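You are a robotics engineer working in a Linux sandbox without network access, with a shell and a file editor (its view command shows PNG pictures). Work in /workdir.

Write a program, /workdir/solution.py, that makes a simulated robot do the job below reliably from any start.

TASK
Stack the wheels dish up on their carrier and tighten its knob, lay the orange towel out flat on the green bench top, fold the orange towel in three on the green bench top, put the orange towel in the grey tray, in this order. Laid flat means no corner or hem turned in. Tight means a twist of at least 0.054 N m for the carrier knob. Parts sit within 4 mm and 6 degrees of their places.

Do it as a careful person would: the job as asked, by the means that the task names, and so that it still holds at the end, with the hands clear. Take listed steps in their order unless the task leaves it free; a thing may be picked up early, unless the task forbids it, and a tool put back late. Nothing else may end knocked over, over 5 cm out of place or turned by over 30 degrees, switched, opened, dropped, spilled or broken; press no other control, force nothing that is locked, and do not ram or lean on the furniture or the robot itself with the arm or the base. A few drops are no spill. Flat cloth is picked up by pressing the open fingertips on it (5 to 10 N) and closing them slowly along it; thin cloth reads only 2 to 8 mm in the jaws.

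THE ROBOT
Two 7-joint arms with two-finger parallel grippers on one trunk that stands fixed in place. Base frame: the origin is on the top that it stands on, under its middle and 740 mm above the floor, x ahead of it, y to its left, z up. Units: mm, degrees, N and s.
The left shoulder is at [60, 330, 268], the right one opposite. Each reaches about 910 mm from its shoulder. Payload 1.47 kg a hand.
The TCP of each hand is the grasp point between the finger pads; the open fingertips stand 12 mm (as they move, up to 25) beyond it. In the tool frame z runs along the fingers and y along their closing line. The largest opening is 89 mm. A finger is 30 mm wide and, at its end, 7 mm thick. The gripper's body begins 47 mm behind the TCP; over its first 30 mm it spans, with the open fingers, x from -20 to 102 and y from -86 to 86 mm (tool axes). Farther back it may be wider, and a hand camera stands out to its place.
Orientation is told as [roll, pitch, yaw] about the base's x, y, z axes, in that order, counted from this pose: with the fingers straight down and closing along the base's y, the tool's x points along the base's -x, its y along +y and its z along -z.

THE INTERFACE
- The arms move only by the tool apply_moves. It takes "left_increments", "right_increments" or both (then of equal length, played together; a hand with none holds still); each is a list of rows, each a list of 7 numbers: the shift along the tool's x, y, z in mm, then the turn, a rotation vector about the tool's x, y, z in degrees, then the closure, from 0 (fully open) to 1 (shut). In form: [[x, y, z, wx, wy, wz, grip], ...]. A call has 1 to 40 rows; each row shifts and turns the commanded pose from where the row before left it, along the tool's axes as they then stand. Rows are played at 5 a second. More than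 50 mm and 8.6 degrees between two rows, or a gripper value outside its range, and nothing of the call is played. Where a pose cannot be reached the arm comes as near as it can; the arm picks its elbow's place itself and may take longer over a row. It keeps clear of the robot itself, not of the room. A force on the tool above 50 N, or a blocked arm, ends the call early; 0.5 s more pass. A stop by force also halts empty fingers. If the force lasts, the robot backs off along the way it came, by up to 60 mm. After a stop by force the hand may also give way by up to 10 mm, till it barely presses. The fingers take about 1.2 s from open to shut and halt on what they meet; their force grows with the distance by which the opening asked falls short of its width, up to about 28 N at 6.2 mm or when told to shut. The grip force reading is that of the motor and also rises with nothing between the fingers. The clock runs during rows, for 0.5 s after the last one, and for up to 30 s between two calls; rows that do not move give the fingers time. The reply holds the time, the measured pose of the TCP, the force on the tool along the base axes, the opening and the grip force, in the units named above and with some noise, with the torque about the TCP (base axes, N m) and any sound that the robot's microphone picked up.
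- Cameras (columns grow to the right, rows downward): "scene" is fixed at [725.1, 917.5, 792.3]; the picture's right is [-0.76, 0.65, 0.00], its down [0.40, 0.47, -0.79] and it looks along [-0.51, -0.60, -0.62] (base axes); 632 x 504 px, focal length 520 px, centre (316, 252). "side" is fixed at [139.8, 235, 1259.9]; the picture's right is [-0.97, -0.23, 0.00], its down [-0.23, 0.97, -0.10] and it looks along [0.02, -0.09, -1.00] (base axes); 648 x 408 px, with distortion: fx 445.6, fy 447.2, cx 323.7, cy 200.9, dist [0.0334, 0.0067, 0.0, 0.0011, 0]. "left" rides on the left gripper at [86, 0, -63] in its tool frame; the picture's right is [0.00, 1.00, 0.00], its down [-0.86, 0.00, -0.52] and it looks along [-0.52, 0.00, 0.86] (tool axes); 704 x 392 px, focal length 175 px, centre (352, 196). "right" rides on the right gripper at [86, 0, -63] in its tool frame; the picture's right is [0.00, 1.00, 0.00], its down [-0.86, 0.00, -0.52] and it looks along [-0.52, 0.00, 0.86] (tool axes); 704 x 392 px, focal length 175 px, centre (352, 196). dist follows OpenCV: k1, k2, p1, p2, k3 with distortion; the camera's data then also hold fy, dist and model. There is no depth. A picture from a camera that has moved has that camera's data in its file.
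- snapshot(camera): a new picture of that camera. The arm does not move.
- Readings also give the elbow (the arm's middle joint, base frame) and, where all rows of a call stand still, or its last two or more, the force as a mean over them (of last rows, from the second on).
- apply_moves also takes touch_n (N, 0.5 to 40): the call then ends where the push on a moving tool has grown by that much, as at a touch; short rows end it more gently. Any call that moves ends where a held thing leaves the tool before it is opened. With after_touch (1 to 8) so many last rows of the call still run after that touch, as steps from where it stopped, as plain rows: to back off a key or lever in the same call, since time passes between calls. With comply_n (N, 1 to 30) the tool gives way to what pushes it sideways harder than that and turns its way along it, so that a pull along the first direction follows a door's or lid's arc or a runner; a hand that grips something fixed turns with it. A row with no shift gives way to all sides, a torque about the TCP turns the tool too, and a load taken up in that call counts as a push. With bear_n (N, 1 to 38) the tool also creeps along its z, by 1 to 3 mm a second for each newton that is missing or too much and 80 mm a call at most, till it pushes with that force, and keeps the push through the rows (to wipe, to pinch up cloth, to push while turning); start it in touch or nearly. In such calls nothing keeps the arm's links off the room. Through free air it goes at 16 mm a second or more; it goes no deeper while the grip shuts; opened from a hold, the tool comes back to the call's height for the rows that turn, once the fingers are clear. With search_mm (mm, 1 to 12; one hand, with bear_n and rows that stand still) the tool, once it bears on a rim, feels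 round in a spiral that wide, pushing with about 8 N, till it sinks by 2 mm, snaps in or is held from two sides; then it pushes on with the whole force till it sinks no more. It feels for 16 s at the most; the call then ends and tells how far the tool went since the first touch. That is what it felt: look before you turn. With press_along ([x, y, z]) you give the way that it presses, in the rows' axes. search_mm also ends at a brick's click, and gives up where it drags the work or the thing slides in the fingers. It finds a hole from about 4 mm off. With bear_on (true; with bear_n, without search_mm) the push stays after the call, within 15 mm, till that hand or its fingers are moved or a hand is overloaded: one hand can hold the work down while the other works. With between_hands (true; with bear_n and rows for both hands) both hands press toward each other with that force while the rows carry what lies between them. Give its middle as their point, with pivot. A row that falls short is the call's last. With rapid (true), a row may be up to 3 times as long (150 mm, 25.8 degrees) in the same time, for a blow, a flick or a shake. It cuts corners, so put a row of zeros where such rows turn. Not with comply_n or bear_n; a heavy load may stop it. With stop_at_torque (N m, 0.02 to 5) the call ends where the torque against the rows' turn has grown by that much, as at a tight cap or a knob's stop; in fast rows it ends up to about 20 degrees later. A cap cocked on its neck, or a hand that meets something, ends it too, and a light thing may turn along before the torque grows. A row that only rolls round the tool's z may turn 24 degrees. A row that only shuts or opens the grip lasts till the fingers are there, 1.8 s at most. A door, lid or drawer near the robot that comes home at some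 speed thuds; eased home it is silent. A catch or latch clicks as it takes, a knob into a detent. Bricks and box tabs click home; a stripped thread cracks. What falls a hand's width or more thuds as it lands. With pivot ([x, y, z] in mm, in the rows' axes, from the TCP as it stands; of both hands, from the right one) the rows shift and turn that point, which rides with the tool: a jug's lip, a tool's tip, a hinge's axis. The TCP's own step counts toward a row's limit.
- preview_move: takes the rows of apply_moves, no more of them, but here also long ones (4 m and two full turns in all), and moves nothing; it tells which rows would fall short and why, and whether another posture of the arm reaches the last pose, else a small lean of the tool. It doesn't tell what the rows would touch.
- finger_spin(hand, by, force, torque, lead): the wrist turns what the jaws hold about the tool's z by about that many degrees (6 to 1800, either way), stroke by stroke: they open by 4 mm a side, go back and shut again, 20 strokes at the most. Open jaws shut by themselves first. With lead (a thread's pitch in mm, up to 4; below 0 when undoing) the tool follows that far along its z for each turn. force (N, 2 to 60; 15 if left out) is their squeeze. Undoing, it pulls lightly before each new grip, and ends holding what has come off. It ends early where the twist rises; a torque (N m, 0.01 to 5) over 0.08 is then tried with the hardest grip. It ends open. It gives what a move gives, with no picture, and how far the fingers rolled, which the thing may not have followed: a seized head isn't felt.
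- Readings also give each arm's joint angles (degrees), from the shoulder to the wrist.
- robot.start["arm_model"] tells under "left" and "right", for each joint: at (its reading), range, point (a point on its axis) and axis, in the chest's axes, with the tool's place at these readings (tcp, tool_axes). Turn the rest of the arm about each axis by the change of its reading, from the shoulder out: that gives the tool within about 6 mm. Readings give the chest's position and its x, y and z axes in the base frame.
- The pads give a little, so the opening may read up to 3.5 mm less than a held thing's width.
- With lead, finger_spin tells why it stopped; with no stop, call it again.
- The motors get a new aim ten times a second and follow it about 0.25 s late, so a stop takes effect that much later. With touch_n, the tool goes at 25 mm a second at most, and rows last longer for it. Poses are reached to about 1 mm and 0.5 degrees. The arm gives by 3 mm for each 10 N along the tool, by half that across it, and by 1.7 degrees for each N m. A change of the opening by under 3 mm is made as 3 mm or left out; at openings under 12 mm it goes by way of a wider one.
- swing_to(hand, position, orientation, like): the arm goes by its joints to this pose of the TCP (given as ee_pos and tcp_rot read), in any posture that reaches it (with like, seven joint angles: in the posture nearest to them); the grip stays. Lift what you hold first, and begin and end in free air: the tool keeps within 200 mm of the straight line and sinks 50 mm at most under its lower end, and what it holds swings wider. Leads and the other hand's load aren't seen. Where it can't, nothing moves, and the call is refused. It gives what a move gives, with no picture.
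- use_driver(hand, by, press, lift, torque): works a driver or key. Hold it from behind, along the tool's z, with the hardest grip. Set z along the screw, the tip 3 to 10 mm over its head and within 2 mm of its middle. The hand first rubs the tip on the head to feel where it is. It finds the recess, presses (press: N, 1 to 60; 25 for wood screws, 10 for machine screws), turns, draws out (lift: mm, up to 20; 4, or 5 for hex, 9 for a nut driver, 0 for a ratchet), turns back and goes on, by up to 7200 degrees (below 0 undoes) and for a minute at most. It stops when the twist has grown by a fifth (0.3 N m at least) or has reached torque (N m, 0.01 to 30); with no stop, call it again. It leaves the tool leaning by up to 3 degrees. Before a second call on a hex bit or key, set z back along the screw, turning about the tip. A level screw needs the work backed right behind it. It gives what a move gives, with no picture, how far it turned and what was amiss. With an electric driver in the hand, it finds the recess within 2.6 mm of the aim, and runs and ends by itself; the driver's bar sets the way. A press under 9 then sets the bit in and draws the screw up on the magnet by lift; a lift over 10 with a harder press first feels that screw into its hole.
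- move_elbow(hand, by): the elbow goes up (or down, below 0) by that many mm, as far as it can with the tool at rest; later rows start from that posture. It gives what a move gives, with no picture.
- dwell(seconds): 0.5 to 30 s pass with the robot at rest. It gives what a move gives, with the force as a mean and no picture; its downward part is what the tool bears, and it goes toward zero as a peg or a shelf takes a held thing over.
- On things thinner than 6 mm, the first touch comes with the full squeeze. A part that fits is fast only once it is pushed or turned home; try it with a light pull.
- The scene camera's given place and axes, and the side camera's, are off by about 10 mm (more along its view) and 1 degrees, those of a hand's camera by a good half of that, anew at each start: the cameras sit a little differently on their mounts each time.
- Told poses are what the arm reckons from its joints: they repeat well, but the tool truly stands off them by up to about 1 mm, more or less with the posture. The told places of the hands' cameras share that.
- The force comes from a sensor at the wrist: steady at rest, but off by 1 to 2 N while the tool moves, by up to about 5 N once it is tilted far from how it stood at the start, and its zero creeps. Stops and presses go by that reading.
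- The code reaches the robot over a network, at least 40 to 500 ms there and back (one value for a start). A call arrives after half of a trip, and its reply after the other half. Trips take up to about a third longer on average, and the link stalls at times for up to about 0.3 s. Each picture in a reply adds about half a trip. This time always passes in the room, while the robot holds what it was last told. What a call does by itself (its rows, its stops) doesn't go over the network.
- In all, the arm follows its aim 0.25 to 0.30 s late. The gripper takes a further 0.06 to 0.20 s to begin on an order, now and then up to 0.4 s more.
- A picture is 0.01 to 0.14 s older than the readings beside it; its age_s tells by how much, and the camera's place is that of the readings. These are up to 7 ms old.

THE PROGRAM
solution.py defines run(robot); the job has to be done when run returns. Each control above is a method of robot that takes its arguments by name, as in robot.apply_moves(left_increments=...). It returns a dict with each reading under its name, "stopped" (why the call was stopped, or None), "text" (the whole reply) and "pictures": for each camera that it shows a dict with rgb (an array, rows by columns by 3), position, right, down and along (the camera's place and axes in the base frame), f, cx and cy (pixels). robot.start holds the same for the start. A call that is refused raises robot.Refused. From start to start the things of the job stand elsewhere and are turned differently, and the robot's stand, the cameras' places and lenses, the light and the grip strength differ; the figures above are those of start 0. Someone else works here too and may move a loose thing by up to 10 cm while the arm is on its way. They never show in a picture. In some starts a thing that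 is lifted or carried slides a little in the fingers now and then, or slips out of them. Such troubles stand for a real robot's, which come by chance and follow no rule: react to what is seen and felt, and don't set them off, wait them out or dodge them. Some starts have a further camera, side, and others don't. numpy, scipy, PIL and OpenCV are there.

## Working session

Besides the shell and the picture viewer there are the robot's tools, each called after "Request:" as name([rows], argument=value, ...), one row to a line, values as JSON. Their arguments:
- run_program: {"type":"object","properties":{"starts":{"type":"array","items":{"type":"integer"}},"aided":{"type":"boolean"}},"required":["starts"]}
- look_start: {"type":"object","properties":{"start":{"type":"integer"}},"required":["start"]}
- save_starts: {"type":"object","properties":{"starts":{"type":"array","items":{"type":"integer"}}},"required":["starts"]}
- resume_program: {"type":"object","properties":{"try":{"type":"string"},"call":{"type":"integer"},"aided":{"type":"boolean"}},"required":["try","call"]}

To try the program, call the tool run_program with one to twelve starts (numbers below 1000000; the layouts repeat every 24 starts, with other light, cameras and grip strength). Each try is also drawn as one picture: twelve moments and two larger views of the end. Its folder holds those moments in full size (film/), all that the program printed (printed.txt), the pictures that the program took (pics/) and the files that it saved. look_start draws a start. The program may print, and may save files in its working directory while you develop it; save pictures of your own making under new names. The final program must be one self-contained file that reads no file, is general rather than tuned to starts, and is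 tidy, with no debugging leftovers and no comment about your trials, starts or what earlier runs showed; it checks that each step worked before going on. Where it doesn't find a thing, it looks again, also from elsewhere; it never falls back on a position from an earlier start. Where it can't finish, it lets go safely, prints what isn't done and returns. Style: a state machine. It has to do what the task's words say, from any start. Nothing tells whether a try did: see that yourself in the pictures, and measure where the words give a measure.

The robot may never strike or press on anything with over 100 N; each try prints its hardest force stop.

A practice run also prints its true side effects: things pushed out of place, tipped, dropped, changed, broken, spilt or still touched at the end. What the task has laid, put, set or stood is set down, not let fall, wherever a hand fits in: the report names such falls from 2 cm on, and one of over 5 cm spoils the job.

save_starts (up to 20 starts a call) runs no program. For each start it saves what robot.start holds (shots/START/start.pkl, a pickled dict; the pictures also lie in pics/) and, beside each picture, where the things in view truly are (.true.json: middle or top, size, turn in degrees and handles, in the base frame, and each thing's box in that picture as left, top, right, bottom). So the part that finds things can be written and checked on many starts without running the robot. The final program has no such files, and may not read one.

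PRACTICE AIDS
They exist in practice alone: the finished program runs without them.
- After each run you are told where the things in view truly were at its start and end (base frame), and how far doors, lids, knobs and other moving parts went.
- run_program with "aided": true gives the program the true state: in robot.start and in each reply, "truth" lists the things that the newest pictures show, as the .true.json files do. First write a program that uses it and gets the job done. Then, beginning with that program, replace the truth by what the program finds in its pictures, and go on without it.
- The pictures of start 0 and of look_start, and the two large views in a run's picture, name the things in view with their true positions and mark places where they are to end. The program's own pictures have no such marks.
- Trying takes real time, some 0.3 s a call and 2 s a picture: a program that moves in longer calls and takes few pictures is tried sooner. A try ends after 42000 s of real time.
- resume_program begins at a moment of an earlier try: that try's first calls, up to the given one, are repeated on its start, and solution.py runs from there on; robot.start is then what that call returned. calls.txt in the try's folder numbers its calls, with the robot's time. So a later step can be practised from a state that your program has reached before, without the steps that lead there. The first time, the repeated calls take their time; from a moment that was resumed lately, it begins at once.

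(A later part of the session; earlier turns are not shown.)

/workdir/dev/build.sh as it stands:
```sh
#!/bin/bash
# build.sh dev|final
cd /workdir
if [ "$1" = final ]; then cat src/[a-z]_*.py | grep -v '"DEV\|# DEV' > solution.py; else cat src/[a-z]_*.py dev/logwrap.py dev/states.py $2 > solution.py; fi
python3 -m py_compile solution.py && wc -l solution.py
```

```bash
cd /workdir; cat src/z_run.py; cat src/c_cell.py
```

```text
# ----------------------------------------------------------------------------- state machine

TIME_LIMIT = 3000.0  # s; then the robot gives up
MOST_VISITS = {State.FREE_HANDS: 20, State.SET_ASIDE: 14, State.TURN_OVER: 14, State.TAKE_OFF_WHEEL: 6, State.TIGHTEN_KNOB: 6,
               State.LIFT_TOWEL: 36, State.LAY_TOWEL: 60, State.SMOOTH_TOWEL: 60, State.SCOOP_TOWEL: 30, State.CHECK_TOWEL: 150}
TAKING_HOLD = (State.LIFT_TOWEL, State.SMOOTH_TOWEL, State.BRUSH_CORNER, State.FOLD_TOWEL, State.SCOOP_TOWEL)


class Job:
    def __init__(self, robot):
        self.robot, self.cell = robot, Cell(robot)
        self.carrier, self.towel = CarrierWork(self.cell), TowelWork(self.cell)
        self.handlers = {
            State.SURVEY: self.survey,
            State.CHECK_CARRIER: self.carrier.check_carrier,
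            State.PICK_PART: self.carrier.pick_part,
            State.TURN_OVER: self.carrier.turn_over,
            State.SET_ASIDE: self.carrier.set_aside,
            State.BRING_OVER_ROD: self.carrier.bring_over_rod,
            State.THREAD_WHEEL: self.carrier.thread_wheel,
            State.TAKE_OFF_WHEEL: self.carrier.take_off_wheel,
            State.START_KNOB: self.carrier.start_knob,
            State.TIGHTEN_KNOB: self.carrier.tighten_knob,
            State.CHECK_TOWEL: self.towel.check_towel,
            State.LIFT_TOWEL: self.towel.lift_towel,
            State.REGAIN_TOWEL: self.towel.regain_towel,
            State.LAY_TOWEL: self.towel.lay_towel,
            State.SMOOTH_TOWEL: self.towel.smooth_towel,
            State.BRUSH_CORNER: self.towel.brush_corner,
            State.FOLD_TOWEL: self.towel.fold_towel,
            State.SCOOP_TOWEL: self.towel.scoop_towel,
            State.STOW_TOWEL: self.towel.stow_towel,
            State.CHECK_TRAY: self.towel.check_tray,
            State.FREE_HANDS: self.free_hands,
        }

    def survey(self):
        self.cell.survey()
        if self.cell.carrier is None:
            raise Setback("the carrier is not in view")
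        return State.CHECK_TOWEL if self.carrier.knob_is_tight else State.CHECK_CARRIER

    def free_hands(self):
        self.cell.free_hands()
        return State.SURVEY

    def step(self, state):
        """Run one state and return the next."""
        try:
            return self.handlers[state]()
        except (Setback, self.robot.Refused) as trouble:
            print(f"{state.name}: {trouble}")
            return self.recovery(state, trouble)

    def recovery(self, state, trouble):
        """The state that follows a setback."""
        if state is State.BRING_OVER_ROD and self.carrier.holds_part():
            return State.SET_ASIDE
        if state in (State.LIFT_TOWEL, State.LAY_TOWEL) and self.towel.may_lay_again():
            return State.REGAIN_TOWEL
        if state in (State.SCOOP_TOWEL, State.STOW_TOWEL) and self.towel.may_stow_again():
            return State.STOW_TOWEL
        if state in TAKING_HOLD and isinstance(trouble, NoWay):
            return State.CHECK_TOWEL
        return State.FREE_HANDS

    def undone(self):
        steps = {"stack the wheels": self.cell.stacked == WHEEL_COUNT, "tighten the knob": self.carrier.knob_is_tight,
                 "lay the towel out flat": self.towel.was_flat, "fold the towel in three": self.towel.is_pleated,
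                 "put the towel in the tray": self.towel.is_stowed}
        return [step for step, done in steps.items() if not done]

    def run(self):
        state, visits = State.SURVEY, Counter()
        while (state is not State.DONE and visits[state] < MOST_VISITS.get(state, 40)
               and (self.cell.arms.reading["clock"] < TIME_LIMIT or any(map(self.cell.arms.holds, HANDS)))):
            visits[state] += 1
            print("DEV", state.name, self.robot.n, self.cell.arms.reading["clock"], self.cell.stacked, self.cell.carrier)
            if state is State.CHECK_TOWEL and visits[state] == 1: print("DEV mounts", {h: m.round(3).tolist() for h, m in self.cell.hand_eye.mount.items()})
            state = self.step(state)
        try:
            self.cell.free_hands()
            self.cell.park()
        except (Setback, self.robot.Refused) as trouble:
            print(f"The arms are not parked: {trouble}")
        print("Not done: " + ", ".join(self.undone()) if self.undone() else "The job is done.")


def run(robot):
    Job(robot).run()


# ------------------------------------------------------------------------- what is on the bench

HEADINGS = np.arange(-150.0, 151.0, 7.5)  # counted from the direction in which the arm points
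MID_BENCH = np.array([340.0, 0.0])
SLOPES_IN_VIEW = (-0.92, 0.26)  # of a hand camera's rays, toward its side
PARKED, ASIDE = 46.0, 70.0  # how far an arm turns outward to wait, and to make way for the other


def upright_over(hand, point, z, roll=0.0):
    return np.array([point[0], point[1], z, azimuth(hand, point) + roll, 0.0, 0.0])


def parked(hand):
    return upright_over(hand, SHOULDER[hand][:2] + 430.0 * compass(PARKED * SIDE[hand]), 240.0)


def aside(hand):
    return upright_over(hand, SHOULDER[hand][:2] + 465.0 * compass(ASIDE * SIDE[hand]), 240.0)


class Cell:
    """What is known of the things on the bench, and the means to look at them again."""

    def __init__(self, robot):
        self.robot, self.arms, self.hand_eye = robot, Arms(robot), HandEye()
        self.bench = self.carrier = self.knob = self.tray = self.towel = None
        self.wheels, self.missed_pinches, self.stacked, self.surveys = [], [], 0, 0

    def look(self, hand):
        return View(self.robot.snapshot(camera=hand)["pictures"][hand], self.hand_eye.mount[hand])

    def blocks(self, but=None):
        """The rigid things as obstacles, but for the one at the given place."""
        blocks = [Block(wheel, WHEEL_RADIUS, WHEEL_HEIGHT) for wheel in self.wheels]
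        if self.knob is not None:
            blocks.append(Block(self.knob, KNOB_RADIUS, KNOB_HEIGHT))
        if self.carrier is not None:
            blocks += [Block(self.carrier, FOOT_RADIUS, FOOT_HEIGHT),
                       Block(self.carrier, WHEEL_RADIUS, hub_level(self.stacked)),
                       Block(self.carrier, KNOB_RADIUS, STACK_TOP + KNOB_HEIGHT)]
        if self.tray is not None:
            blocks += tray_walls(self.tray)
        return [block for block in blocks if but is None or length(block.centre - but) > 1.0]

    def clearance(self, points):
        """How far the points lie from the bench's edge and from all that stands on it."""
        blocks = self.blocks() + TRUNK + PEDESTALS + ([] if self.tray is None else [tray_outline(self.tray)])
        return np.minimum.reduce([block.gap(points) for block in blocks] + [self.bench.margin(points)])

    def floor(self, point):
        return TRAY_FLOOR if self.tray is not None and tray_outline(self.tray).gap(point) < 0.0 else 0.0

    def misses_at(self, point):
        return sum(length(point - miss) < 12.0 for miss in self.missed_pinches)

    def is_waiting(self, hand):
        return min(length(self.arms.aim[hand] - pose) for pose in (parked(hand), aside(hand))) < 10.0

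    def go(self, goals, **how):
        """Bring the hands to their goals, by way of their waiting places if they hinder each other."""
        self.unwind(goals)
        try:
            self.go_straight(goals, **how)
        except NoWay:
            self.park(load=how.get("load", 0.0))
            self.go_straight(goals, **how)

    def go_straight(self, goals, **how):
        """A hand without a goal goes to wait at the side, and goes first if the other comes near its shoulder."""
        idle = {hand: parked(hand) for hand in HANDS if hand not in goals and not self.is_waiting(hand)}
        for hand, goal in goals.items():
            if OTHER[hand] not in goals and length(goal[:2] - SHOULDER[OTHER[hand]][:2]) < 300.0:
                self.arms.travel(idle, self.blocks(), **how)
                self.make_way(hand, goal[None])
                idle = {}
        self.arms.travel({**idle, **goals}, self.blocks(), **how)

    def park(self, **how):
        self.arms.travel({hand: parked(hand) for hand in HANDS if not self.is_waiting(hand)}, self.blocks(), **how)

    def unwind(self, hands):
        """Bring back to its plain posture an arm that has wound up about its upper link."""
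        arms = self.arms
        wound = [hand for hand in hands if abs(arms.joints(hand)[2]) > (45.0 if self.is_waiting(hand) else WOUND_UP)]
        if wound and not any(map(arms.holds, HANDS)):
            self.park()
            for hand in wound:
                print("DEV unwind", hand, round(arms.joints(hand)[2]))
                arms.swing(hand, parked(hand), -PARKED)

    def make_way(self, hand, poses):
        """Turn the housing on the waiting arm's shoulder away if this hand comes close to it at these poses."""
        arms, waiting = self.arms, OTHER[hand]
        margins = np.minimum(Body(hand, poses, arms.width(hand)).gap_to(arms.body(waiting)) - 35.0,
                             length(poses[:, :2] - SHOULDER[waiting][:2]) - 250.0)
        toward = SIDE[waiting] * azimuth(waiting, poses[margins.argmin()])
        first_joint = -90.0 - toward + (95.0 if toward > -30.0 else -95.0)
        if margins.min() < 0.0 and self.is_waiting(waiting) and abs(arms.joints(waiting)[0] - first_joint) > 25.0:
            print("DEV make way", waiting, round(first_joint))
            arms.swing(waiting, aside(waiting), first_joint)

    def free_hands(self):
        """Set down whatever the hands hold, open them and draw them up clear of the things."""
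        arms = self.arms
        arms.rest(1.0)
        lowered = {hand: [raised(arms.aim[hand], min(30.0 - arms.aim[hand][2], 0.0))] for hand in HANDS if arms.holds(hand)}
        if lowered:
            arms.follow(lowered, step=5.0, touch_n=5.0)
        for hand in HANDS:
            aim = arms.aim[hand]
            arms.move(hand, aim, raised(aim, np.clip(175.0 - aim[2], 0.0, 70.0)),
                      opening=min(arms.width(hand) + 24.0, OPEN), step=20.0)

    def look_down_on(self, points, z, ahead=0.0, hands=HANDS):
        """Get the points into one picture, with their middle about `ahead` of the TCP on the camera's side."""
        middle, options = np.mean(points, axis=0), []
        for hand in hands:
            poses = np.array([upright_over(hand, within_reach(hand, middle + shift, 300.0, 640.0), z, roll)
                              for shift in level_grid((-120, -120), (161, 121), 40.0, 0.0).reshape(-1, 3)[:, :2] for roll in HEADINGS])
            side, present = compass(poses[:, 3]), self.arms.aim[hand]
            slopes = (((points - poses[:, None, :2]) * side[:, None]).sum(-1) - CAMERA[0]) / (z - CAMERA[2])
            score = (np.minimum(Body(hand, poses, self.arms.width(hand)).room(self.blocks()), 20.0)
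                     - 80.0 * np.abs(slopes - np.clip(slopes, *SLOPES_IN_VIEW)).max(1)
                     - 0.06 * length(poses[:, :2] + ahead * side - middle)
                     - 0.02 * np.abs(poses[:, 3] - present[3]) - 0.003 * length(poses[:, :2] - present[:2])
                     - 10.0 * (length(poses[:, :2] - SHOULDER[OTHER[hand]][:2]) < 250.0))
            options.append((score.max(), hand, poses[score.argmax()]))
        _, hand, pose = max(options, key=lambda option: option[0])
        self.go({hand: pose})
        return self.look(hand)

    def survey(self):
        """Look over the whole bench, each time from other places."""
        ahead, roll = [(365.0, 0.0), (330.0, 90.0), (430.0, -45.0)][self.surveys % 3]
        self.surveys += 1
        pictures = []
        for middle in (165.0, -165.0):
            self.go({hand: np.array([ahead, middle + 285.0 * SIDE[hand], 320.0, roll * SIDE[hand], 0.0, 0.0])
                     for hand in HANDS}, opening=OPEN)
            pictures += [(hand, self.look(hand).picture) for hand in HANDS]
        self.take_stock(pictures)
        for hand in reversed(HANDS):
            if self.wheels and not self.hand_eye.is_known(hand):
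                self.calibrate(hand)
                self.take_stock(pictures)

    def take_stock(self, pictures):
        views = [View(picture, self.hand_eye.mount[hand]) for hand, picture in pictures]
        bench = Bench(views)
        if self.bench is None or bench.area > 0.97 * self.bench.area:
            self.bench = bench

        def best_first(finder):
            found = [(fit, view) for view in views for fit in finder(view, self.bench)]
            found.sort(key=lambda pair: length(pair[0].centre - pair[1].position[:2]) - 400.0 * pair[0].share)
            return [fit for fit, _ in found]

        self.carrier = next((fit.centre for fit in best_first(find_carriers)), None)
        self.knob = next((fit.centre for fit in best_first(find_knobs)), None)
        self.towel = next((fit.centre for fit in best_first(find_towels)), None)
        self.tray = next(iter(best_first(find_trays)), self.tray)
        self.wheels = []
        for fit in best_first(self.loose_hubs):
            if all(length(fit.centre - wheel) > 45.0 for wheel in self.wheels):
                self.wheels.append(fit.centre)

    def loose_hubs(self, view, bench):
        fits = find_hubs(view, bench)
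        if self.carrier is None or not self.stacked:
            return fits
        top = view.on_plane(view.project(at_height(self.carrier, hub_level(self.stacked))), HUB_HEIGHT)
        return [fit for fit in fits if length(fit.centre - top) > 35.0]

    def calibrate(self, hand):
        wheel = min(self.wheels, key=lambda wheel: length(wheel - (380.0, 130.0 * SIDE[hand])))
        over = within_reach(hand, np.maximum(wheel, (290.0, -np.inf)), 330.0, 620.0)
        for z, roll in ((250.0, 0.0), (165.0, 110.0), (165.0, 0.0), (165.0, -110.0)):
            self.go({hand: upright_over(hand, over, z, roll)})
            view = self.look(hand)
            self.hand_eye.learn(hand, view, self.loose_hubs(view, self.bench))

    def see_wheel(self, hand, near):
        """Where the wheel that was last seen at `near` lies now, and by how many quarter turns it has toppled."""
        view = self.look(hand)
        self.hand_eye.learn(hand, view, self.loose_hubs(view, self.bench))
        view = View(view.picture, self.hand_eye.mount[hand])
        self.wheels = [wheel for wheel in self.wheels if length(wheel - near) > 1.0]
        fresh = [fit.centre for fit in self.loose_hubs(view, self.bench) if length(fit.centre - near) < 150.0
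                 and all(length(fit.centre - wheel) > WHEEL_RADIUS for wheel in self.wheels)]
        if not fresh:
            raise Setback("the wheel is not where it was")
        self.wheels.append(min(fresh, key=lambda place: length(place - near)))
        return self.wheels[-1], wheel_topple(view, self.wheels[-1])

    def see_knob(self, hand, near):
        view = self.look(hand)
        self.knob = min((fit.centre for fit in find_knobs(view, self.bench)), key=lambda place: length(place - near), default=None)
        if self.knob is None:
            raise Setback("the knob is not where it was")
        quarters = knob_topple(view, self.knob)
        if quarters == 2:
            self.knob = fit_knob(view, self.knob, -KNOB_NECK).centre
        return self.knob, quarters

    def forget(self, place):
        """Take the loose part at this place off the plan of the bench."""
        self.wheels = [wheel for wheel in self.wheels if length(wheel - place) > 1.0]
        if self.knob is not None and length(self.knob - place) < 1.0:
            self.knob = None

    def look_at_tray(self):
        """Look down on the tray and note where it stands now; returns the view."""
        if self.tray is None:
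            raise Setback("the tray is not in view")
        view = self.look_down_on(oblong_corners(Oblong(*self.tray[:2], TRAY_LENGTH, TRAY_WIDTH), -40.0), 260.0)
        fits = find_trays(view, self.bench)
        if not fits:
            raise Setback("the tray is not where it was")
        self.tray = fits[0]
        return view

    def notice_moves(self, view):
        """Follow the tray and the carrier where the view shows them well away from where they stood."""
        for fit in find_trays(view, self.bench):
            if self.tray is None or view.is_above(fit.centre) and 42.0 - 30.0 * fit.share < length(fit.centre - self.tray.centre) < 130.0:
                print("DEV tray moved", self.tray, fit)
                self.tray = fit
        places = [fit.centre for fit in find_carriers(view, self.bench) if view.is_above(fit.centre)]
        nearest = min(places, key=lambda place: length(place - self.carrier), default=self.carrier)
        if 15.0 < length(nearest - self.carrier) < 130.0:
            print("DEV carrier moved", self.carrier, nearest)
            self.carrier = nearest

    def see_carrier(self, view):
        """Note where the carrier stands now; tell whether it is in the view."""
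        fits = [fit_foot(view, self.carrier)]
        if not is_foot(view, fits[0], 0.45):
            fits = find_carriers(view, self.bench)
        if fits:
            self.carrier = min(fits, key=lambda fit: length(fit.centre - self.carrier)).centre
        return bool(fits)
```

```bash
cd /workdir; cat src/a_core.py
```

```text
"""Stack the wheels on their carrier and tighten its knob, then lay the towel out flat, fold it
in three and put it in the tray.

Units are mm, degrees and N, in the base frame. A pose is [x, y, z, heading, lean_x, lean_y]: the
TCP, the compass direction of the hand's camera side, and how far the wrist leans along x and y.
"""
import math
from collections import Counter, namedtuple
from enum import Enum, auto
from itertools import product

import cv2
import numpy as np
from scipy.optimize import least_squares
from scipy.spatial.transform import Rotation

# The robot.
HANDS = ("left", "right")
OTHER = {"left": "right", "right": "left"}
SIDE = {"left": 1.0, "right": -1.0}
SHOULDER = {"left": np.array([60.0, 330.0, 268.0]), "right": np.array([60.0, -330.0, 268.0])}
UPPER_ARM, FOREARM, WRIST_OFFSET, HAND_LENGTH = 297.7, 351.2, 76.0, 247.0
SHOULDER_HOUSING = 88.0  # how far its middle stands out to the inner side of the arm
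WRIST_SPAN = (142.0, 638.0)  # least and greatest distance from the shoulder to the wrist
ROLL_LIMIT = 165.0
ELBOW_SWING_LIMIT = 120.0  # sideways from its highest place
WOUND_UP = 80.0  # twist of the upper arm beyond which raising the elbow no longer undoes it
ELBOW_BACK_LIMIT = -100.0  # there is a wall behind the robot
OPEN = 88.9
CAMERA = (92.0, 0.0, -72.0)  # middle of a hand camera's housing, in the tool frame

# The things.
WHEEL_COUNT, WHEEL_RADIUS, WHEEL_HEIGHT = 4, 28.0, 26.0
HUB_RADIUS, HUB_HEIGHT = 22.5, 25.5
KNOB_RADIUS, KNOB_HEIGHT, KNOB_NECK, THREAD_PITCH = 14.5, 18.0, 5.0, 1.25
FOOT_RADIUS, FOOT_HEIGHT, ROD_TOP = 45.0, 14.0, 127.0
STACK_TOP = FOOT_HEIGHT + WHEEL_COUNT * WHEEL_HEIGHT
TOWEL_LENGTH, TOWEL_WIDTH = 356.0, 254.0
TRAY_LENGTH, TRAY_WIDTH, TRAY_HEIGHT, TRAY_FLOOR = 330.0, 200.0, 25.0, 4.0


class Setback(Exception):
    """A step went wrong in a way that is worth another attempt."""


class NoWay(Setback):
    """No clear way was found for an arm, and nothing has moved."""


# ---------------------------------------------------------------------------------- geometry

def wrap(angle, period=360.0):
    return (angle + period / 2) % period - period / 2


def length(vector):
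    return np.linalg.norm(vector, axis=-1)


def unit(vector):
    return vector / np.maximum(length(vector), 1e-9)[..., None]


def compass(angle):
    return np.stack([np.cos(np.radians(angle)), np.sin(np.radians(angle))], axis=-1)


def bearing(vector):
    return np.degrees(np.arctan2(vector[..., 1], vector[..., 0]))


def turned(points, angle):
    return np.asarray(points) @ np.array([compass(angle), compass(angle + 90)])


def azimuth(hand, point):
    return bearing(point[..., :2] - SHOULDER[hand][:2])


def at_height(point, z):
    return np.array([point[0], point[1], z], float)


def shifted(pose, shift):
    """The pose moved by an (x, y) or (x, y, z) shift."""
    moved = np.array(pose, float)
    moved[..., :len(shift)] += shift
    return moved


def raised(pose, by):
    return shifted(pose, (0.0, 0.0, by))


def axes_of(pose):
    """The tool's axes, as columns, for one pose or an array of them."""
    flat = np.reshape(pose, (-1, 6))
    cos, sin = compass(flat[:, 3]).T
    zero = np.zeros(len(flat))
    upright = np.stack([cos, sin, zero, sin, -cos, zero, zero, zero, zero - 1], -1).reshape(-1, 3, 3)
    lean = Rotation.from_rotvec(np.stack([-flat[:, 5], flat[:, 4], zero], -1), degrees=True)
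    return (lean.as_matrix() @ upright).reshape(np.shape(pose)[:-1] + (3, 3))


def pose_of(position, axes):
    up = -axes[:, 2]
    lean = unit(up[:2]) * math.degrees(math.atan2(length(up[:2]), up[2]))
    side = Rotation.from_rotvec([lean[1], -lean[0], 0.0], degrees=True).apply(axes[:, 0])
    return np.array([*position, bearing(side), *lean])


def pose_holding(point, offset, heading, lean=(0.0, 0.0)):
    """The pose(s) at which the tool-frame point `offset` lies at `point`."""
    shape = np.broadcast_shapes(np.shape(point)[:-1], np.shape(heading), np.shape(lean)[:-1])
    pose = np.zeros(shape + (6,))
    pose[..., 3], pose[..., 4:] = heading, lean
    pose[..., :3] = point - point_on(pose, offset)
    return pose


def point_on(pose, offset):
    """Where the tool-frame point `offset` lies at this pose."""
    return pose[..., :3] + (axes_of(pose) @ np.asarray(offset, float)[..., None])[..., 0]


def offset_of(pose, point):
    return axes_of(pose).T @ (point - pose[:3])


def tip_length(opening):
    """How far the fingertips stand beyond the TCP; they swing out on 55 mm links."""
    return math.sqrt(55.0 ** 2 - (opening / 2 - 9.0) ** 2) - 30.0


def resampled(path, count):
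    """`count` evenly numbered points along a sequence of poses or points."""
    path = np.asarray(path, float)
    where = np.linspace(0, len(path) - 1, count)
    return np.stack([np.interp(where, np.arange(len(path)), column) for column in path.T], -1)


# --------------------------------------------------------------------------- room for the arms

class Block(namedtuple("Block", "centre radius top half angle", defaults=((0.0, 0.0), 0.0))):
    """An upright obstacle: a rectangle with the given half sides, grown by a radius."""

    def gap(self, points):
        """Distance in plan from the points to the outline, negative inside."""
        along = compass(self.angle)
        x, y = points[..., 0] - self.centre[0], points[..., 1] - self.centre[1]
        u = np.abs(x * along[0] + y * along[1]) - self.half[0]
        v = np.abs(y * along[0] - x * along[1]) - self.half[1]
        return corner_distance(u, v) - self.radius

    def distance(self, points):
        return corner_distance(self.gap(points), points[..., 2] - self.top)


def corner_distance(u, v):
    return np.hypot(np.maximum(u, 0), np.maximum(v, 0)) + np.minimum(np.maximum(u, v), 0)


TRUNK = [Block((0.0, 0.0), 26.0, 1500.0), Block((0.0, 0.0), 48.0, 100.0),
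         Block((-12.0, 0.0), 4.0, 130.0, (78.0, 26.0))]
PEDESTALS = [Block(SHOULDER[hand][:2], radius, top) for hand in HANDS
             for radius, top in ((50.0, 320.0), (64.0, 12.0))]


def hand_balls(opening, load):
    """Balls [x, y, z, radius] in the tool frame that cover the hand, its camera and a round load."""
    y, z = opening / 2, tip_length(opening)
    balls = [(*CAMERA, 28), (58, 0, -103, 18), (-48, 0, -105, 30),
             (0, 0, -145, 48), (0, 0, -200, 48), (0, 0, -250, 50)] + ([(0, 0, 19, load)] if load else [])
    for s in (-1, 1):
        balls += [(8, s * (y + 4), z - 7, 7), (-8, s * (y + 4), z - 7, 7), (0, s * (y + 7), z - 30, 15),
                  (0, s * (y + 20), z - 58, 22), (0, s * 25, -85, 38)]
    return np.array(balls, float)


def posture(hand, pose, axes):
    """Wrist and elbow of the elbow-up posture, and the mm that it has to spare of reach and from the wall."""
    shoulder, tool_z = SHOULDER[hand], axes[..., 2]
    heel = pose[..., :3] - HAND_LENGTH * tool_z
    outward = unit((heel - shoulder) * [1, 1, 0])
    wrist = heel - WRIST_OFFSET * unit(outward - (outward * tool_z).sum(-1, keepdims=True) * tool_z)
    span, ahead = length(wrist - shoulder), ((wrist - shoulder) * outward).sum(-1)
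    bend = np.arccos(np.clip((UPPER_ARM ** 2 + span ** 2 - FOREARM ** 2) / (2 * UPPER_ARM * span), -1, 1))
    rise = (np.arctan2(wrist[..., 2] - shoulder[2], ahead) + bend)[..., None]
    elbow = shoulder + UPPER_ARM * (np.cos(rise) * outward + np.sin(rise) * [0, 0, 1])
    from_wall = wall_gap(elbow, SIDE[hand] * outward[..., 1])
    return wrist, elbow, np.minimum.reduce([span - WRIST_SPAN[0], WRIST_SPAN[1] - span, ahead - 110.0, from_wall - 5.0])


def wall_gap(elbow, facing):
    """Room between the wall and the elbow. The forearm's housing stands far out on one side of it, and the
    upper arm's less far on the other; `facing` is the cosine between the forearm's side and the wall's."""
    return elbow[..., 0] - np.maximum(30.0 * np.abs(facing), 85.0 * facing - 20.0) - ELBOW_BACK_LIMIT


class Body:
    """One arm as a set of balls, at a pose or an array of poses."""

    def __init__(self, hand, pose, opening, load=0.0, first_joint=None):
        self.hand, self.pose = hand, pose
        axes, balls = axes_of(pose), hand_balls(opening, load)
        wrist, elbow, self.spare = posture(hand, pose, axes)
        self.span = length(wrist - SHOULDER[hand])
        outer_side = SIDE[hand] * unit(np.cross([0, 0, 1], wrist - SHOULDER[hand]))
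        housing = -outer_side if first_joint is None else np.append(compass(-SIDE[hand] * (first_joint + 90.0)), 0.0)
        links = [wrist + 60.0 * outer_side, SHOULDER[hand] + SHOULDER_HOUSING * housing]
        links += [wrist + t * (elbow - wrist) for t in (0.0, 0.25, 0.5, 0.75, 1.0)]
        links += [elbow + t * (SHOULDER[hand] - elbow) for t in (0.3, 0.6, 1.0)]
        self.in_hand = len(balls)
        self.centres = np.concatenate([pose[..., None, :3] + balls[:, :3] @ np.swapaxes(axes, -1, -2),
                                       np.stack(links, -2)], -2)
        self.radii = np.concatenate([balls[:, 3], [55, 62, 58, 58, 58, 62, 68, 62, 62, 75]])

    def roll(self):
        """How far the last joint may be turned; a sideways lean turns it, the more so with an inward one."""
        ahead, lean = azimuth(self.hand, self.centres[..., 5, :]), self.pose[..., 4:]
        outward, sideways = (lean * compass(ahead)).sum(-1), (lean * compass(ahead + 90.0)).sum(-1)
        upright = self.pose[..., 3] - ahead
        return np.maximum(np.abs(upright), np.abs(upright - sideways * np.clip(1.0 - 0.05 * outward, 0.7, 2.5)))

    def room(self, blocks):
        """The least margin at each pose: of reach, of wrist roll and to the obstacles."""
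        count = self.in_hand
        hand, radii = self.centres[..., :count, :], self.radii[:count]
        margins = [self.spare, ROLL_LIMIT - self.roll(),
                   hand[..., 0, 2] - radii[0], (hand[..., 0] - radii).min(-1) - ELBOW_BACK_LIMIT + 50.0,
                   (length(hand - SHOULDER[self.hand]) - radii).min(-1) - 90.0]
        other_arm = Block(SHOULDER[OTHER[self.hand]][:2], 76.0, 600.0)
        margins += [(block.distance(self.centres) - self.radii).min(-1) for block in TRUNK]
        margins += [(block.distance(hand) - radii).min(-1) for block in [other_arm, *PEDESTALS, *blocks]]
        return np.minimum.reduce(margins)

    def gap_to(self, other):
        apart = length(self.centres[..., :, None, :] - other.centres[..., None, :, :])
        return (apart - self.radii[:, None] - other.radii).min((-1, -2))


def arc(hand, start, goal, bulge, delay):
    """Poses from start to goal that go round the shoulder rather than past it. A `delay` over 1 puts off the roll."""
    def polar(pose):
        angle = azimuth(hand, pose)
        return [angle, length(pose[:2] - SHOULDER[hand][:2]), pose[2], pose[3] - angle,
                pose[4:] @ compass(angle), pose[4:] @ compass(angle + 90)]

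    count = 2 + int(max(length(goal[:3] - start[:3]) / 55.0, length(goal[3:] - start[3:]) / 20.0, bulge / 20.0))
    angle, reach, z, roll, out, across = resampled([polar(start), polar(goal)], count).T
    part = np.linspace(0.0, 1.0, count)
    reach = reach + bulge * np.sin(math.pi * part)
    roll = roll[0] + (roll[-1] - roll[0]) * part / (part + delay * (1.0 - part))
    lean = compass(angle) * out[:, None] + compass(angle + 90) * across[:, None]
    return np.column_stack([SHOULDER[hand][:2] + compass(angle) * reach[:, None], z, angle + roll, lean])


def within_reach(hand, point, nearest, farthest):
    """The point, moved along the line from the shoulder until it lies at a fitting distance."""
    away = point[:2] - SHOULDER[hand][:2]
    return SHOULDER[hand][:2] + unit(away) * np.clip(length(away), nearest, farthest)


def routes(hand, start, goal):
    """Ways from start to goal, the shortest first."""
    for level in (0.0, 125.0, 205.0, 280.0):
        if 0.0 < level <= min(start[2], goal[2]):
            continue
        for nearest in (300.0, 0.0)[level == 0.0:]:
            first, last = (np.array([*within_reach(hand, pose, nearest, math.inf), level, *pose[3:]])
                           if pose[2] < level else pose for pose in (start, goal))
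            climb = resampled([start, first], 1 + math.ceil(length(first - start) / 55.0))
            sink = resampled([last, goal], 1 + math.ceil(length(last - goal) / 55.0))
            for delay, bulge in product((1.0, 5.0, 0.2), (0.0, 80.0, 160.0, -80.0)):
                yield np.concatenate([climb[:-1], arc(hand, first, last, bulge, delay), sink[1:]])


# ------------------------------------------------------------------------------------ motion

class Linkage:
    """Foresees how an arm's joints follow the tool, each step with the least change of angles."""

    def __init__(self, hand, model, chest):
        self.hand, self.rest, self.axes = hand, np.array(model["at"]), unit(np.array(model["axis"]))
        self.points = np.array(model["point"]) + chest
        self.tcp, self.tool_axes = np.array(model["tcp"]) + chest, np.array(model["tool_axes"]).T

    def frames(self, angles):
        """A point on each joint's axis, these axes, the TCP and the tool's axes."""
        turn, shift, points, axes = np.eye(3), np.zeros(3), [], []
        joints = Rotation.from_rotvec(self.axes * (angles - self.rest)[:, None], degrees=True).as_matrix()
        for point, axis, joint in zip(self.points, self.axes, joints):
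            points.append(turn @ point + shift)
            axes.append(turn @ axis)
            turn, shift = turn @ joint, shift + turn @ (point - joint @ point)
        return np.array(points), np.array(axes), turn @ self.tcp + shift, turn @ self.tool_axes

    def clear_steps(self, angles, poses):
        """How many steps the arm can take along the poses: with its elbow at ease, and with it off the wall."""
        angles, gaps, asides, twists = np.array(angles, float), [], [], []
        for pose, goal in zip(poses, axes_of(poses)):
            for part in (0.34, 0.5, 1.0):
                points, axes, tcp, tool_axes = self.frames(angles)
                lack = np.concatenate([pose[:3] - tcp, Rotation.from_matrix(goal @ tool_axes.T).as_rotvec()])
                rates = np.vstack([np.cross(axes, tcp - points).T, axes.T])
                angles += part * np.degrees(np.linalg.pinv(rates) @ lack).clip(-30.0, 30.0)
            points, axes = self.frames(angles)[:2]
            elbow, wrist = points[[3, 5], :2] - SHOULDER[self.hand][:2]
            gaps.append(wall_gap(points[3], -SIDE[self.hand] * axes[3, 0]))
            asides.append(abs(elbow @ turned(unit(wrist), 90.0)))
            twists.append(abs(angles[2]))
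        gaps, asides, twists = np.array([gaps, asides, twists])
        cramped = (gaps < min(0.0, gaps[0] - 5.0)) | (asides > max(ELBOW_SWING_LIMIT, asides[0] + 40.0))
        if twists[0] < WOUND_UP < twists.max():
            cramped[1:] |= twists[1:] > 0.6 * WOUND_UP
        at_wall = gaps < np.minimum(np.where(np.arange(len(gaps)) > 1, -10.0, -28.0), gaps[0] - 2.0)
        return [np.append(barred, True).argmax() - 1 for barred in (cramped, at_wall)]


class Arms:
    """Moves the two arms by poses in the base frame and keeps their latest readings."""

    def __init__(self, robot):
        self.robot, self.reading = robot, robot.start
        self.linkage = {hand: Linkage(hand, robot.start["arm_model"][hand], robot.start["chest position"])
                        for hand in HANDS}
        self.aim = {hand: self.pose(hand) for hand in HANDS}
        self.opening = {hand: self.width(hand) for hand in HANDS}
        self.was_hindered = False  # on the last way through free air; the next one is then felt out slowly

    def pose(self, hand):
        turn = Rotation.from_euler("xyz", self.reading[hand + "_tcp_rot"], degrees=True)
        pose = pose_of(self.reading[hand + "_ee_pos"], turn.as_matrix() * [-1, 1, -1])
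        by_joint = azimuth(hand, pose) + SIDE[hand] * self.joints(hand)[6]
        pose[3] = by_joint + wrap(pose[3] - by_joint)
        return pose

    def joints(self, hand):
        return self.reading[hand + "_joint angles"]

    def width(self, hand):
        return float(np.clip(self.reading[hand + "_gripper_width"], 0.0, OPEN))

    def force(self, hand):
        return np.array(self.reading.get(hand + "_mean force", self.reading[hand + "_contact_force"]))

    def holds(self, hand):
        return self.opening[hand] == 0.0 and self.width(hand) > 1.15

    def body(self, hand):
        return Body(hand, self.aim[hand], self.width(hand), first_joint=self.joints(hand)[0])

    def note(self, reply, hands=()):
        """Take in a reply. A hand that was stopped or fell short goes on from where it is."""
        self.reading = reply
        for hand in hands:
            pose = self.pose(hand)
            if reply["stopped"] or length(pose - self.aim[hand]) > 8.0:
                self.aim[hand] = pose
        return reply["stopped"]

    def take_over(self, reply, hand):
        """Go on from wherever a built-in skill has left the hand."""
        self.reading = reply
        self.aim[hand] = self.pose(hand)

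    def rest(self, seconds):
        self.note(self.robot.dwell(seconds=seconds))

    def follow(self, paths, opening=None, step=40.0, turn=8.0, **options):
        """Lead each hand through its poses, in step with the other. Returns why it stopped, or None.

        `opening` and `step` (mm a row) are one value, or one for each pose.
        """
        count = len(next(iter(paths.values())))
        steps = np.broadcast_to(step, count)
        tracks = {hand: [np.append(self.aim[hand], self.opening[hand])] for hand in paths}
        for index in range(count):
            goals = {hand: np.append(path[index], self.opening[hand] if opening is None
                                     else np.broadcast_to(opening, count)[index]) for hand, path in paths.items()}
            changes = [goals[hand] - tracks[hand][-1] for hand in paths]
            rows = max(max(length(c[:3]) / steps[index], length(c[3:6]) / turn) for c in changes)
            for hand, track in tracks.items():
                track.extend(resampled([track[-1], goals[hand]], max(1, math.ceil(rows - 1e-6)) + 1)[1:])
        return self.play({hand: np.array(track) for hand, track in tracks.items()}, options)

    def play(self, tracks, options):
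        """Send the tracks in calls of up to 40 rows, raising an elbow where it would stray too far."""
        first, last, lifted = 0, len(next(iter(tracks.values()))) - 1, set()
        while first < last:
            clear = {hand: self.linkage[hand].clear_steps(self.joints(hand), track[first:first + 41, :6])
                     for hand, track in tracks.items()}
            cramped = min(clear, key=clear.get)
            end = first + clear[cramped][0]
            if (cramped, first) in lifted:
                end = max(end, first + min(4, *(steps[1] for steps in clear.values())))
                if end == first:
                    return "there is no room for the elbow"
            if end > first:
                rows = {hand + "_increments": self.rows(track[first:end + 1]) for hand, track in tracks.items()}
                reply = self.robot.apply_moves(**rows, **options)
                for hand, track in tracks.items():
                    self.aim[hand], self.opening[hand] = track[end, :6].copy(), track[end, 6]
                if self.note(reply, tracks):
                    return reply["stopped"]
                if any(length(self.aim[hand][:3] - track[end, :3]) > 35.0 for hand, track in tracks.items()):
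                    return "an arm fell short"
            if end < min(first + 40, last):
                lifted.add((cramped, end))
                self.note(self.robot.move_elbow(hand=cramped, by=250))
            first = end
        return None

    @staticmethod
    def rows(track):
        axes = axes_of(track[:, :6])
        into_tool = np.swapaxes(axes[:-1], 1, 2)
        shifts = (into_tool @ np.diff(track[:, :3], axis=0)[..., None])[..., 0]
        turns = Rotation.from_matrix(into_tool @ axes[1:]).as_rotvec(degrees=True)
        closures = np.clip(1.0 - track[1:, 6] / OPEN, 0.0, 1.0)
        return np.column_stack([shifts, turns, closures]).round(4).tolist()

    def move(self, hand, *poses, **how):
        return self.follow({hand: poses}, **how)

    def grip(self, hand, opening):
        return self.move(hand, self.aim[hand], opening=opening)

    def swing(self, hand, pose, first_joint):
        """Go to an upright pose by the joints, with the first one at about this angle."""
        orientation = Rotation.from_matrix(axes_of(pose) * [-1, 1, -1]).as_euler("xyz", degrees=True)
        like = np.array([first_joint, 0.0, -SIDE[hand] * azimuth(hand, pose) - first_joint, 117.0, 0.0, 63.0, 0.0])
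        reply = self.robot.swing_to(hand=hand, position=pose[:3].tolist(), orientation=orientation.tolist(), like=like.tolist())
        self.take_over(reply, hand)

    def settle(self, hand, pose):
        """Go to a nearby pose in free air and work off what the arm lacks of it."""
        self.move(hand, pose, step=15.0)
        lack = pose - self.pose(hand)
        if length(lack[:2]) > 1.5 or length(lack[4:]) > 1.0:
            self.move(hand, self.aim[hand] + 0.7 * lack)

    def route(self, hand, goal, blocks, opening, load, other, apart):
        """The first way with room to spare that stays `apart` from the other arm, else the roomiest: (margin, poses)."""
        best = (-math.inf, None)
        for path in routes(hand, self.aim[hand], goal):
            body = Body(hand, resampled(path, 3 * len(path) - 2), opening, load)
            room = body.room(blocks)
            margin = min(room.min() - min(room[0] - 2.0, room[-1] - 2.0, 12.0), body.gap_to(other).min() - apart)
            if margin > best[0]:
                best = (margin, path)
            if margin >= 0.0:
                break
        return best

    def stages(self, goals, blocks, opening, load):
        """The paths to the goals: both hands at once where they keep apart, else one after the other."""
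        wide = {hand: max(self.width(hand), opening or 0.0) for hand in HANDS}
        now = {hand: self.body(hand) for hand in HANDS}
        then = {hand: Body(hand, goals[hand], wide[hand]) if hand in goals else now[hand] for hand in HANDS}
        apart = min(now["left"].gap_to(now["right"]), then["left"].gap_to(then["right"]), 45.0) - 4.0

        def way(hand, bodies):
            return self.route(hand, goals[hand], blocks, wide[hand], load, bodies[OTHER[hand]], apart)

        late = {hand: way(hand, then) for hand in goals}
        count = max(len(path) for _, path in late.values())
        stages = [{hand: resampled(path, count) for hand, (_, path) in late.items()}]
        margin = min(margin for margin, _ in late.values())
        if len(goals) == 2:
            gaps = Body("left", stages[0]["left"], wide["left"]).gap_to(Body("right", stages[0]["right"], wide["right"]))
            if gaps.min() < apart or margin < 0.0:
                early = {hand: way(hand, now) for hand in HANDS}
                lead = max(HANDS, key=lambda hand: min(early[hand][0], late[OTHER[hand]][0]))
                margin = min(early[lead][0], late[OTHER[lead]][0])
                stages = [{lead: early[lead][1]}, {OTHER[lead]: late[OTHER[lead]][1]}]
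        if margin < -12.0:
            raise NoWay("there is no clear way for the arm")
        return stages

    def travel(self, goals, blocks, opening=None, load=0.0):
        """Bring one hand or both through free air to their goals."""
        pace = dict(step=28.0, turn=8.4) if load else dict(rapid=True, step=70.0, turn=23.0)
        pace = dict(step=12.0, turn=4.0, touch_n=12.0) if self.was_hindered else pace
        for stage in self.stages(goals, blocks, opening, load) if goals else []:
            self.was_hindered = True
            stopped = self.follow({hand: [*path[1:], path[-1]] for hand, path in stage.items()}, opening, **pace)
            if stopped:
                raise Setback(stopped)
            for hand in stage:
                if length(self.pose(hand) - goals[hand]) > 8.0:
                    self.move(hand, goals[hand], step=15.0, turn=4.0, touch_n=12.0)
                if length(self.pose(hand) - goals[hand]) > 8.0:
                    raise Setback(f"the {hand} arm fell short of its goal")
            self.was_hindered = False
```

```bash
cd /workdir; ls runs | tail -15; ls dev; grep -n "blocked" runs/033*208*/printed.txt | head; cat dev/stowways.py
```

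```text
031_start202
031_start203
032_start124
033_start204
033_start205
033_start206
033_start207
033_start208
033_start209
033_start210
033_start211
033_start217
033_start220
033_start223
033_start227
askew.py
at.py
base0.py
brief.py
build.sh
chiral.py
corner.py
devlib.py
dry.py
dryall.sh
dryx.py
e1.py
e2.py
e3.py
ear.py
ed.py
fake.py
fakebot.py
flats.py
folded.py
foldmove.py
fromstate.py
held.py
jumps.py
knob.py
leans.py
lifts.py
logwrap.py
mont.py
mounts.json
ops.py
parts.py
pinch.py
plan.py
replay.py
resume.py
rooms.py
rs.py
scoops.py
share.py
short.py
show.py
slips.py
sn.py
spin.py
states.py
story.py
stowlean.py
stowpics.py
stows.py
stowways.py
tale.py
threads.py
tops.py
tops2.py
traypath.py
traypics.py
trays.py
tuck.py
turns.py
vis.py
wallfit.py
x10.py
x11.py
x6.py
x7.py
x8.py
x9.py
xb.sh
xv.sh
zoom.py
import sys; sys.path.insert(0,'/workdir/dev')
from fromstate import *
for run in sorted(sum((glob.glob('/workdir/runs/'+g) for g in sys.argv[1:]),[])):
    ss=[s for s in states(run) if s['state']=='STOW_TOWEL']
    if not ss: continue
    job,state,F=begin(run,ss[0]); T=job.towel; sc=T.clasp; sc.go_on_from_here(); T.ways_tried=[]; out=[]
    for way in (job.cell.tray.angle,job.cell.tray.angle+180):
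        merit,there,lay=T.stow_option(sc,sc.station,way); p0=sc.plan([*there])[1][sc.hand]; p=sc.plan([*there,*lay])[1][sc.hand]
        d=min(S.length(lay[0,:2]-c[:2]) for c in (*S.SHOULDER.values(),np.zeros(2)))
        out.append('way %4.0f merit %5.1f post %3.0f lean0 %-10s end %-10s'%(S.wrap(way),merit,d,S.turned(p[len(p0)][4:],-way).round().astype(int),S.turned(p[-1][4:],-way).round().astype(int)))
    print(run[-3:],sc.hand[0],' | '.join(out))
```

```bash
cd /workdir; ls runs/033_start208; grep -n -i "block" runs/033_start208/printed.txt runs/033_start208/calls.txt | head; python3 dev/rs.py 033_start208 | cut -c1-1500; cat dev/show.py
```

```text
calls.json
calls.txt
film
film.png
log.txt
pics
printed.txt
solution.py
states.pkl
SURVEY#0 CHECK_CARRIER#29 PICK_PART#31 BRING_OVER_ROD#38 THREAD_WHEEL#41 CHECK_CARRIER#46 PICK_PART#48 BRING_OVER_ROD#55 THREAD_WHEEL#58 CHECK_CARRIER#63 PICK_PART#65 BRING_OVER_ROD#72 THREAD_WHEEL#75 CHECK_CARRIER#80 PICK_PART#82 BRING_OVER_ROD#89 THREAD_WHEEL#92 CHECK_CARRIER#96 PICK_PART#98 BRING_OVER_ROD#105 START_KNOB#108 TIGHTEN_KNOB#137 CHECK_CARRIER#140 CHECK_TOWEL#142 LIFT_TOWEL#144 LAY_TOWEL#154 CHECK_TOWEL#158 SMOOTH_TOWEL#166 LIFT_TOWEL#166 LAY_TOWEL#178 CHECK_TOWEL#180 LIFT_TOWEL#184 LAY_TOWEL#197 CHECK_TOWEL#200 LIFT_TOWEL#208 CHECK_TOWEL#218 LIFT_TOWEL#220 CHECK_TOWEL#227 LIFT_TOWEL#229 LAY_TOWEL#239 CHECK_TOWEL#255 LIFT_TOWEL#259 LAY_TOWEL#267 REGAIN_TOWEL#280 LAY_TOWEL#280 CHECK_TOWEL#283 LIFT_TOWEL#286 LAY_TOWEL#301 CHECK_TOWEL#307 LIFT_TOWEL#309 LAY_TOWEL#316 CHECK_TOWEL#319 LIFT_TOWEL#326 LAY_TOWEL#337 CHECK_TOWEL#350 SMOOTH_TOWEL#357 CHECK_TOWEL#367 SMOOTH_TOWEL#373 CHECK_TOWEL#382 FOLD_TOWEL#395 CHECK_TOWEL#402 SCOOP_TOWEL#405 CHECK_TOWEL#421 SCOOP_TOWEL#423 STOW_TOWEL#432 CHECK_TRAY#438
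import sys; sys.path.insert(0,'/workdir/dev')
from devlib import *
run=glob.glob('/workdir/runs/'+sys.argv[1])[0]; a,b=int(sys.argv[2]),int(sys.argv[3]); hs=sys.argv[4] if len(sys.argv)>4 else 'lr'; J='j' in hs
I=lambda v:'['+' '.join('%.0f'%x for x in v)+']'
F=lambda v:'['+' '.join('%.1f'%x for x in v)+']'
for c in calls(run):
    if not a<=c['n']<=b: continue
    r=c['r']; kw={k:(len(v) if 'incr' in k else v) for k,v in c['kw'].items()}; kw=' '.join(f"{k.replace('_increments','')}={v}" for k,v in kw.items())
    if c['name']=='snapshot':
        print(c['n'],'snap',kw,[ (t['name'][-7:],I(t['centre']),t.get('tilt'),t.get('yaw')) for t in r.get('truth',[]) if 'centre' in t and 'tray' not in t['name'] and 'towel' not in t['name']] if 't' in hs else '',
              [([I(p) for p in t['own_corners']],t['lies_open'],t['top_z']) for t in r.get('truth',[]) if 'towel' in t['name']] if 'c' in hs else ''); continue
    o=f"{c['n']} t={r['clock']:.0f} {c['name'][:6]} {kw}"
    for h in('left','right'):
        if h[0] in hs and (h in kw or c['name']!='apply_moves'): o+=f" |{h[0]} {F(r[h+'_ee_pos'])} {I(r[h+'_tcp_rot'])} w{r[h+'_gripper_width']}"+(f" J{I(r[h+'_joint angles'])} E{I(r[h+'_elbow'])}" if J else f" F{F(r[h+'_contact_force'])} Tz{r[h+'_wrist_torque'][2]} g{r[h+'_finger_force']:.0f}")
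    print(o,(r['stopped'] or '')[:70], '; '.join(l[:200] for l in r['text'].split('\n') if not l.startswith(('left_','right_','chest','clock','stopped','hardest','stops so')) and 'joints allow' not in l))
```

```bash
cd /workdir; python3 dev/show.py 033_start208 266 283 lrj | cut -c1-520; grep -n -v '^DEV' runs/033_start208/printed.txt | head; grep -n "LAY_TOWEL 267" -A12 runs/033_start208/log.txt | cut -c1-200
```

```text
266 t=602 apply_ left=18 right=18 |l [418.8 -12.6 390.0] [0 -0 -88] w2.9 J[26 5 20 85 -2 90 136] E[120 282 556] |r [426.9 -236.7 390.4] [0 -0 92] w10.9 J[44 -20 -24 108 -8 90 110] E[36 -383 560]  
267 t=606 apply_ left=23 right=23 touch_n=2.0 |l [417.1 29.6 389.9] [0 -0 -88] w2.9 J[23 -1 17 92 1 89 131] E[94 299 562] |r [428.1 -278.6 390.6] [0 -0 92] w10.9 J[44 -22 -28 109 -10 91 106] E[28 -395 557] stopped in row 17 (left hand): the force on the tool changed by as muc 
268 t=618 apply_ left=20 right=20 |l [262.5 398.3 396.7] [-12 -0 -93] w2.9 J[12 -40 -16 120 -11 112 86] E[-85 376 524] |r [241.2 95.4 396.1] [-0 0 112] w10.9 J[58 -2 9 91 0 90 135] E[76 -289 562]  
269 t=619 move_e hand=left by=250 |l [263.0 397.8 397.2] [-12 -0 -93] w2.9 J[-3 -38 -6 120 -6 110 78] E[-81 328 530] |r [241.6 95.0 395.9] [-0 0 112] w10.9 J[58 -2 8 91 0 90 135] E[76 -289 562]  left hand out of reach, approached as far as the arm can: row 1
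270 t=621 apply_ left=3 right=3 |l [231.8 467.8 397.7] [-5 -12 -93] w2.9 J[-6 -41 -22 119 -6 110 63] E[-98 333 521] |r [209.0 159.3 396.4] [-0 0 111] w10.9 J[62 9 13 78 -2 93 143] E[95 -239 549]  
271 t=622 move_e hand=left by=250 |l [231.8 467.5 397.5] [-5 -12 -93] w2.9 J[-13 -40 -18 119 -4 110 59] E[-87 312 526] |r [208.9 159.5 396.3] [-0 0 111] w10.9 J[62 9 13 78 -2 93 143] E[95 -239 549]  left hand out of reach, approached as far as the arm can: row 1
272 t=624 apply_ left=1 right=1 |l [219.5 488.9 397.9] [1 -12 -94] w2.9 J[-14 -44 -22 121 -5 106 55] E[-107 307 514] |r [197.6 181.9 395.8] [0 0 111] w10.9 J[64 14 14 72 -3 94 146] E[101 -218 541]  
273 t=625 move_e hand=left by=250 |l [220.0 489.2 397.9] [1 -12 -94] w2.9 J[-41 -39 -7 121 4 106 40] E[-52 240 529] |r [197.7 181.6 395.9] [0 0 111] w10.9 J[64 14 14 73 -3 94 146] E[101 -218 541]  left hand out of reach, approached as far as the arm can: row 1
274 t=626 apply_ left=1 right=1 |l [212.5 499.7 376.6] [7 -11 -95] w2.9 J[-42 -43 -11 128 5 100 37] E[-69 229 517] |r [192.3 192.3 375.6] [0 0 111] w10.9 J[65 14 14 75 -3 91 147] E[101 -214 539]  
275 t=627 move_e hand=left by=250 |l [212.4 499.5 376.5] [7 -11 -95] w2.9 J[-42 -43 -11 128 5 100 37] E[-69 228 516] |r [192.3 192.5 375.3] [0 0 111] w10.9 J[65 14 14 75 -3 91 147] E[101 -214 539]  left hand out of reach, approached as far as the arm can: row 1
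276 t=628 apply_ left=1 right=1 |l [205.3 510.5 354.9] [13 -11 -96] w2.9 J[-43 -47 -15 134 5 94 33] E[-82 219 505] |r [186.5 203.0 354.4] [0 0 111] w10.9 J[65 16 14 77 -4 88 148] E[102 -209 537]  
277 t=629 move_e hand=left by=250 |l [205.5 511.0 354.8] [13 -11 -96] w2.9 J[-54 -45 -8 133 10 96 26] E[-46 196 512] |r [186.8 203.1 354.3] [0 0 111] w10.9 J[65 16 14 77 -4 88 148] E[102 -209 537]  left hand out of reach, approached as far as the arm can: row 1
278 t=630 apply_ left=1 right=1 |l [198.1 522.0 333.8] [19 -10 -96] w2.9 J[-55 -48 -13 139 12 90 22] E[-55 188 503] |r [183.9 214.7 332.1] [6 -2 110] w10.9 J[67 18 10 76 3 87 146] E[107 -196 529]  
279 t=631 move_e hand=left by=250 |l [198.1 521.8 333.6] [19 -10 -96] w2.9 J[-66 -46 -6 139 16 92 15] E[-16 172 509] |r [184.2 214.5 332.6] [6 -2 110] w10.9 J[67 18 10 76 2 87 146] E[107 -196 530]  left hand out of reach, approached as far as the arm can: row 1
280 t=634 apply_ left=32 right=32 |l [196.4 522.7 333.3] [19 -10 -95] w2.9 J[-49 -48 -17 139 9 90 26] E[-73 199 500] |r [184.0 214.8 332.5] [6 -2 110] w10.9 J[67 18 10 76 2 87 146] E[107 -196 529] stopped in row 1 (left hand): the arm was blocked (forearm on somethin the left forearm leant on something, up to 103 N
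281 t=658 apply_ left=40 right=40 |l [410.1 -101.7 171.5] [-0 -0 165] w2.3 J[13 26 44 101 -20 62 49] E[208 258 516] |r [132.1 -36.8 163.3] [50 -12 54] w10.9 J[52 -29 -8 165 58 60 127] E[7 -410 550]  
282 t=662 apply_ left=11 right=11 |l [378.5 -225.3 28.0] [-0 0 165] w2.3 J[36 53 35 81 -33 57 63] E[254 154 409] |r [102.9 -148.0 28.4] [38 6 62] w10.4 J[48 -12 -4 174 47 48 123] E[55 -341 565]  
283 t=665 apply_ left=5 right=5 |l [379.4 -224.1 96.7] [-0 -0 165] w33.5 J[35 47 37 79 -29 64 61] E[242 166 437] |r [99.5 -151.2 91.3] [37 7 62] w34.1 J[42 -33 -2 174 34 65 138] E[-24 -409 542]  
119:DEV LAY_TOWEL 267 606.0 4 [271.31338737 116.32251206]
120-DEV site [345. 385.  -5. 304.]
121-DEV side same -5
122-DEV carry -21.4 [465. 375.   3.  85. 304.]
123-LAY_TOWEL: stopped in row 1 (left hand): the arm was blocked (forearm on something outside); the commanded pose is now the measured one
124-DEV REGAIN_TOWEL 280 633.9 4 [271.31338737 116.32251206]
125-DEV LAY_TOWEL 280 633.9 4 [271.31338737 116.32251206]
126-DEV site [260. -80.  75. 304.]
127-DEV side same -105
128-DEV carry -20.7 [ 232. -186.    3.  -15.  304.]
129-DEV CHECK_TOWEL 283 664.7 4 [271.31338737 116.32251206]
130-DEV outline [249. -96. -21. 359. 218.  78.] True
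131-DEV LIFT_TOWEL 286 673.5 4 [271.31338737 116.32251206]
```

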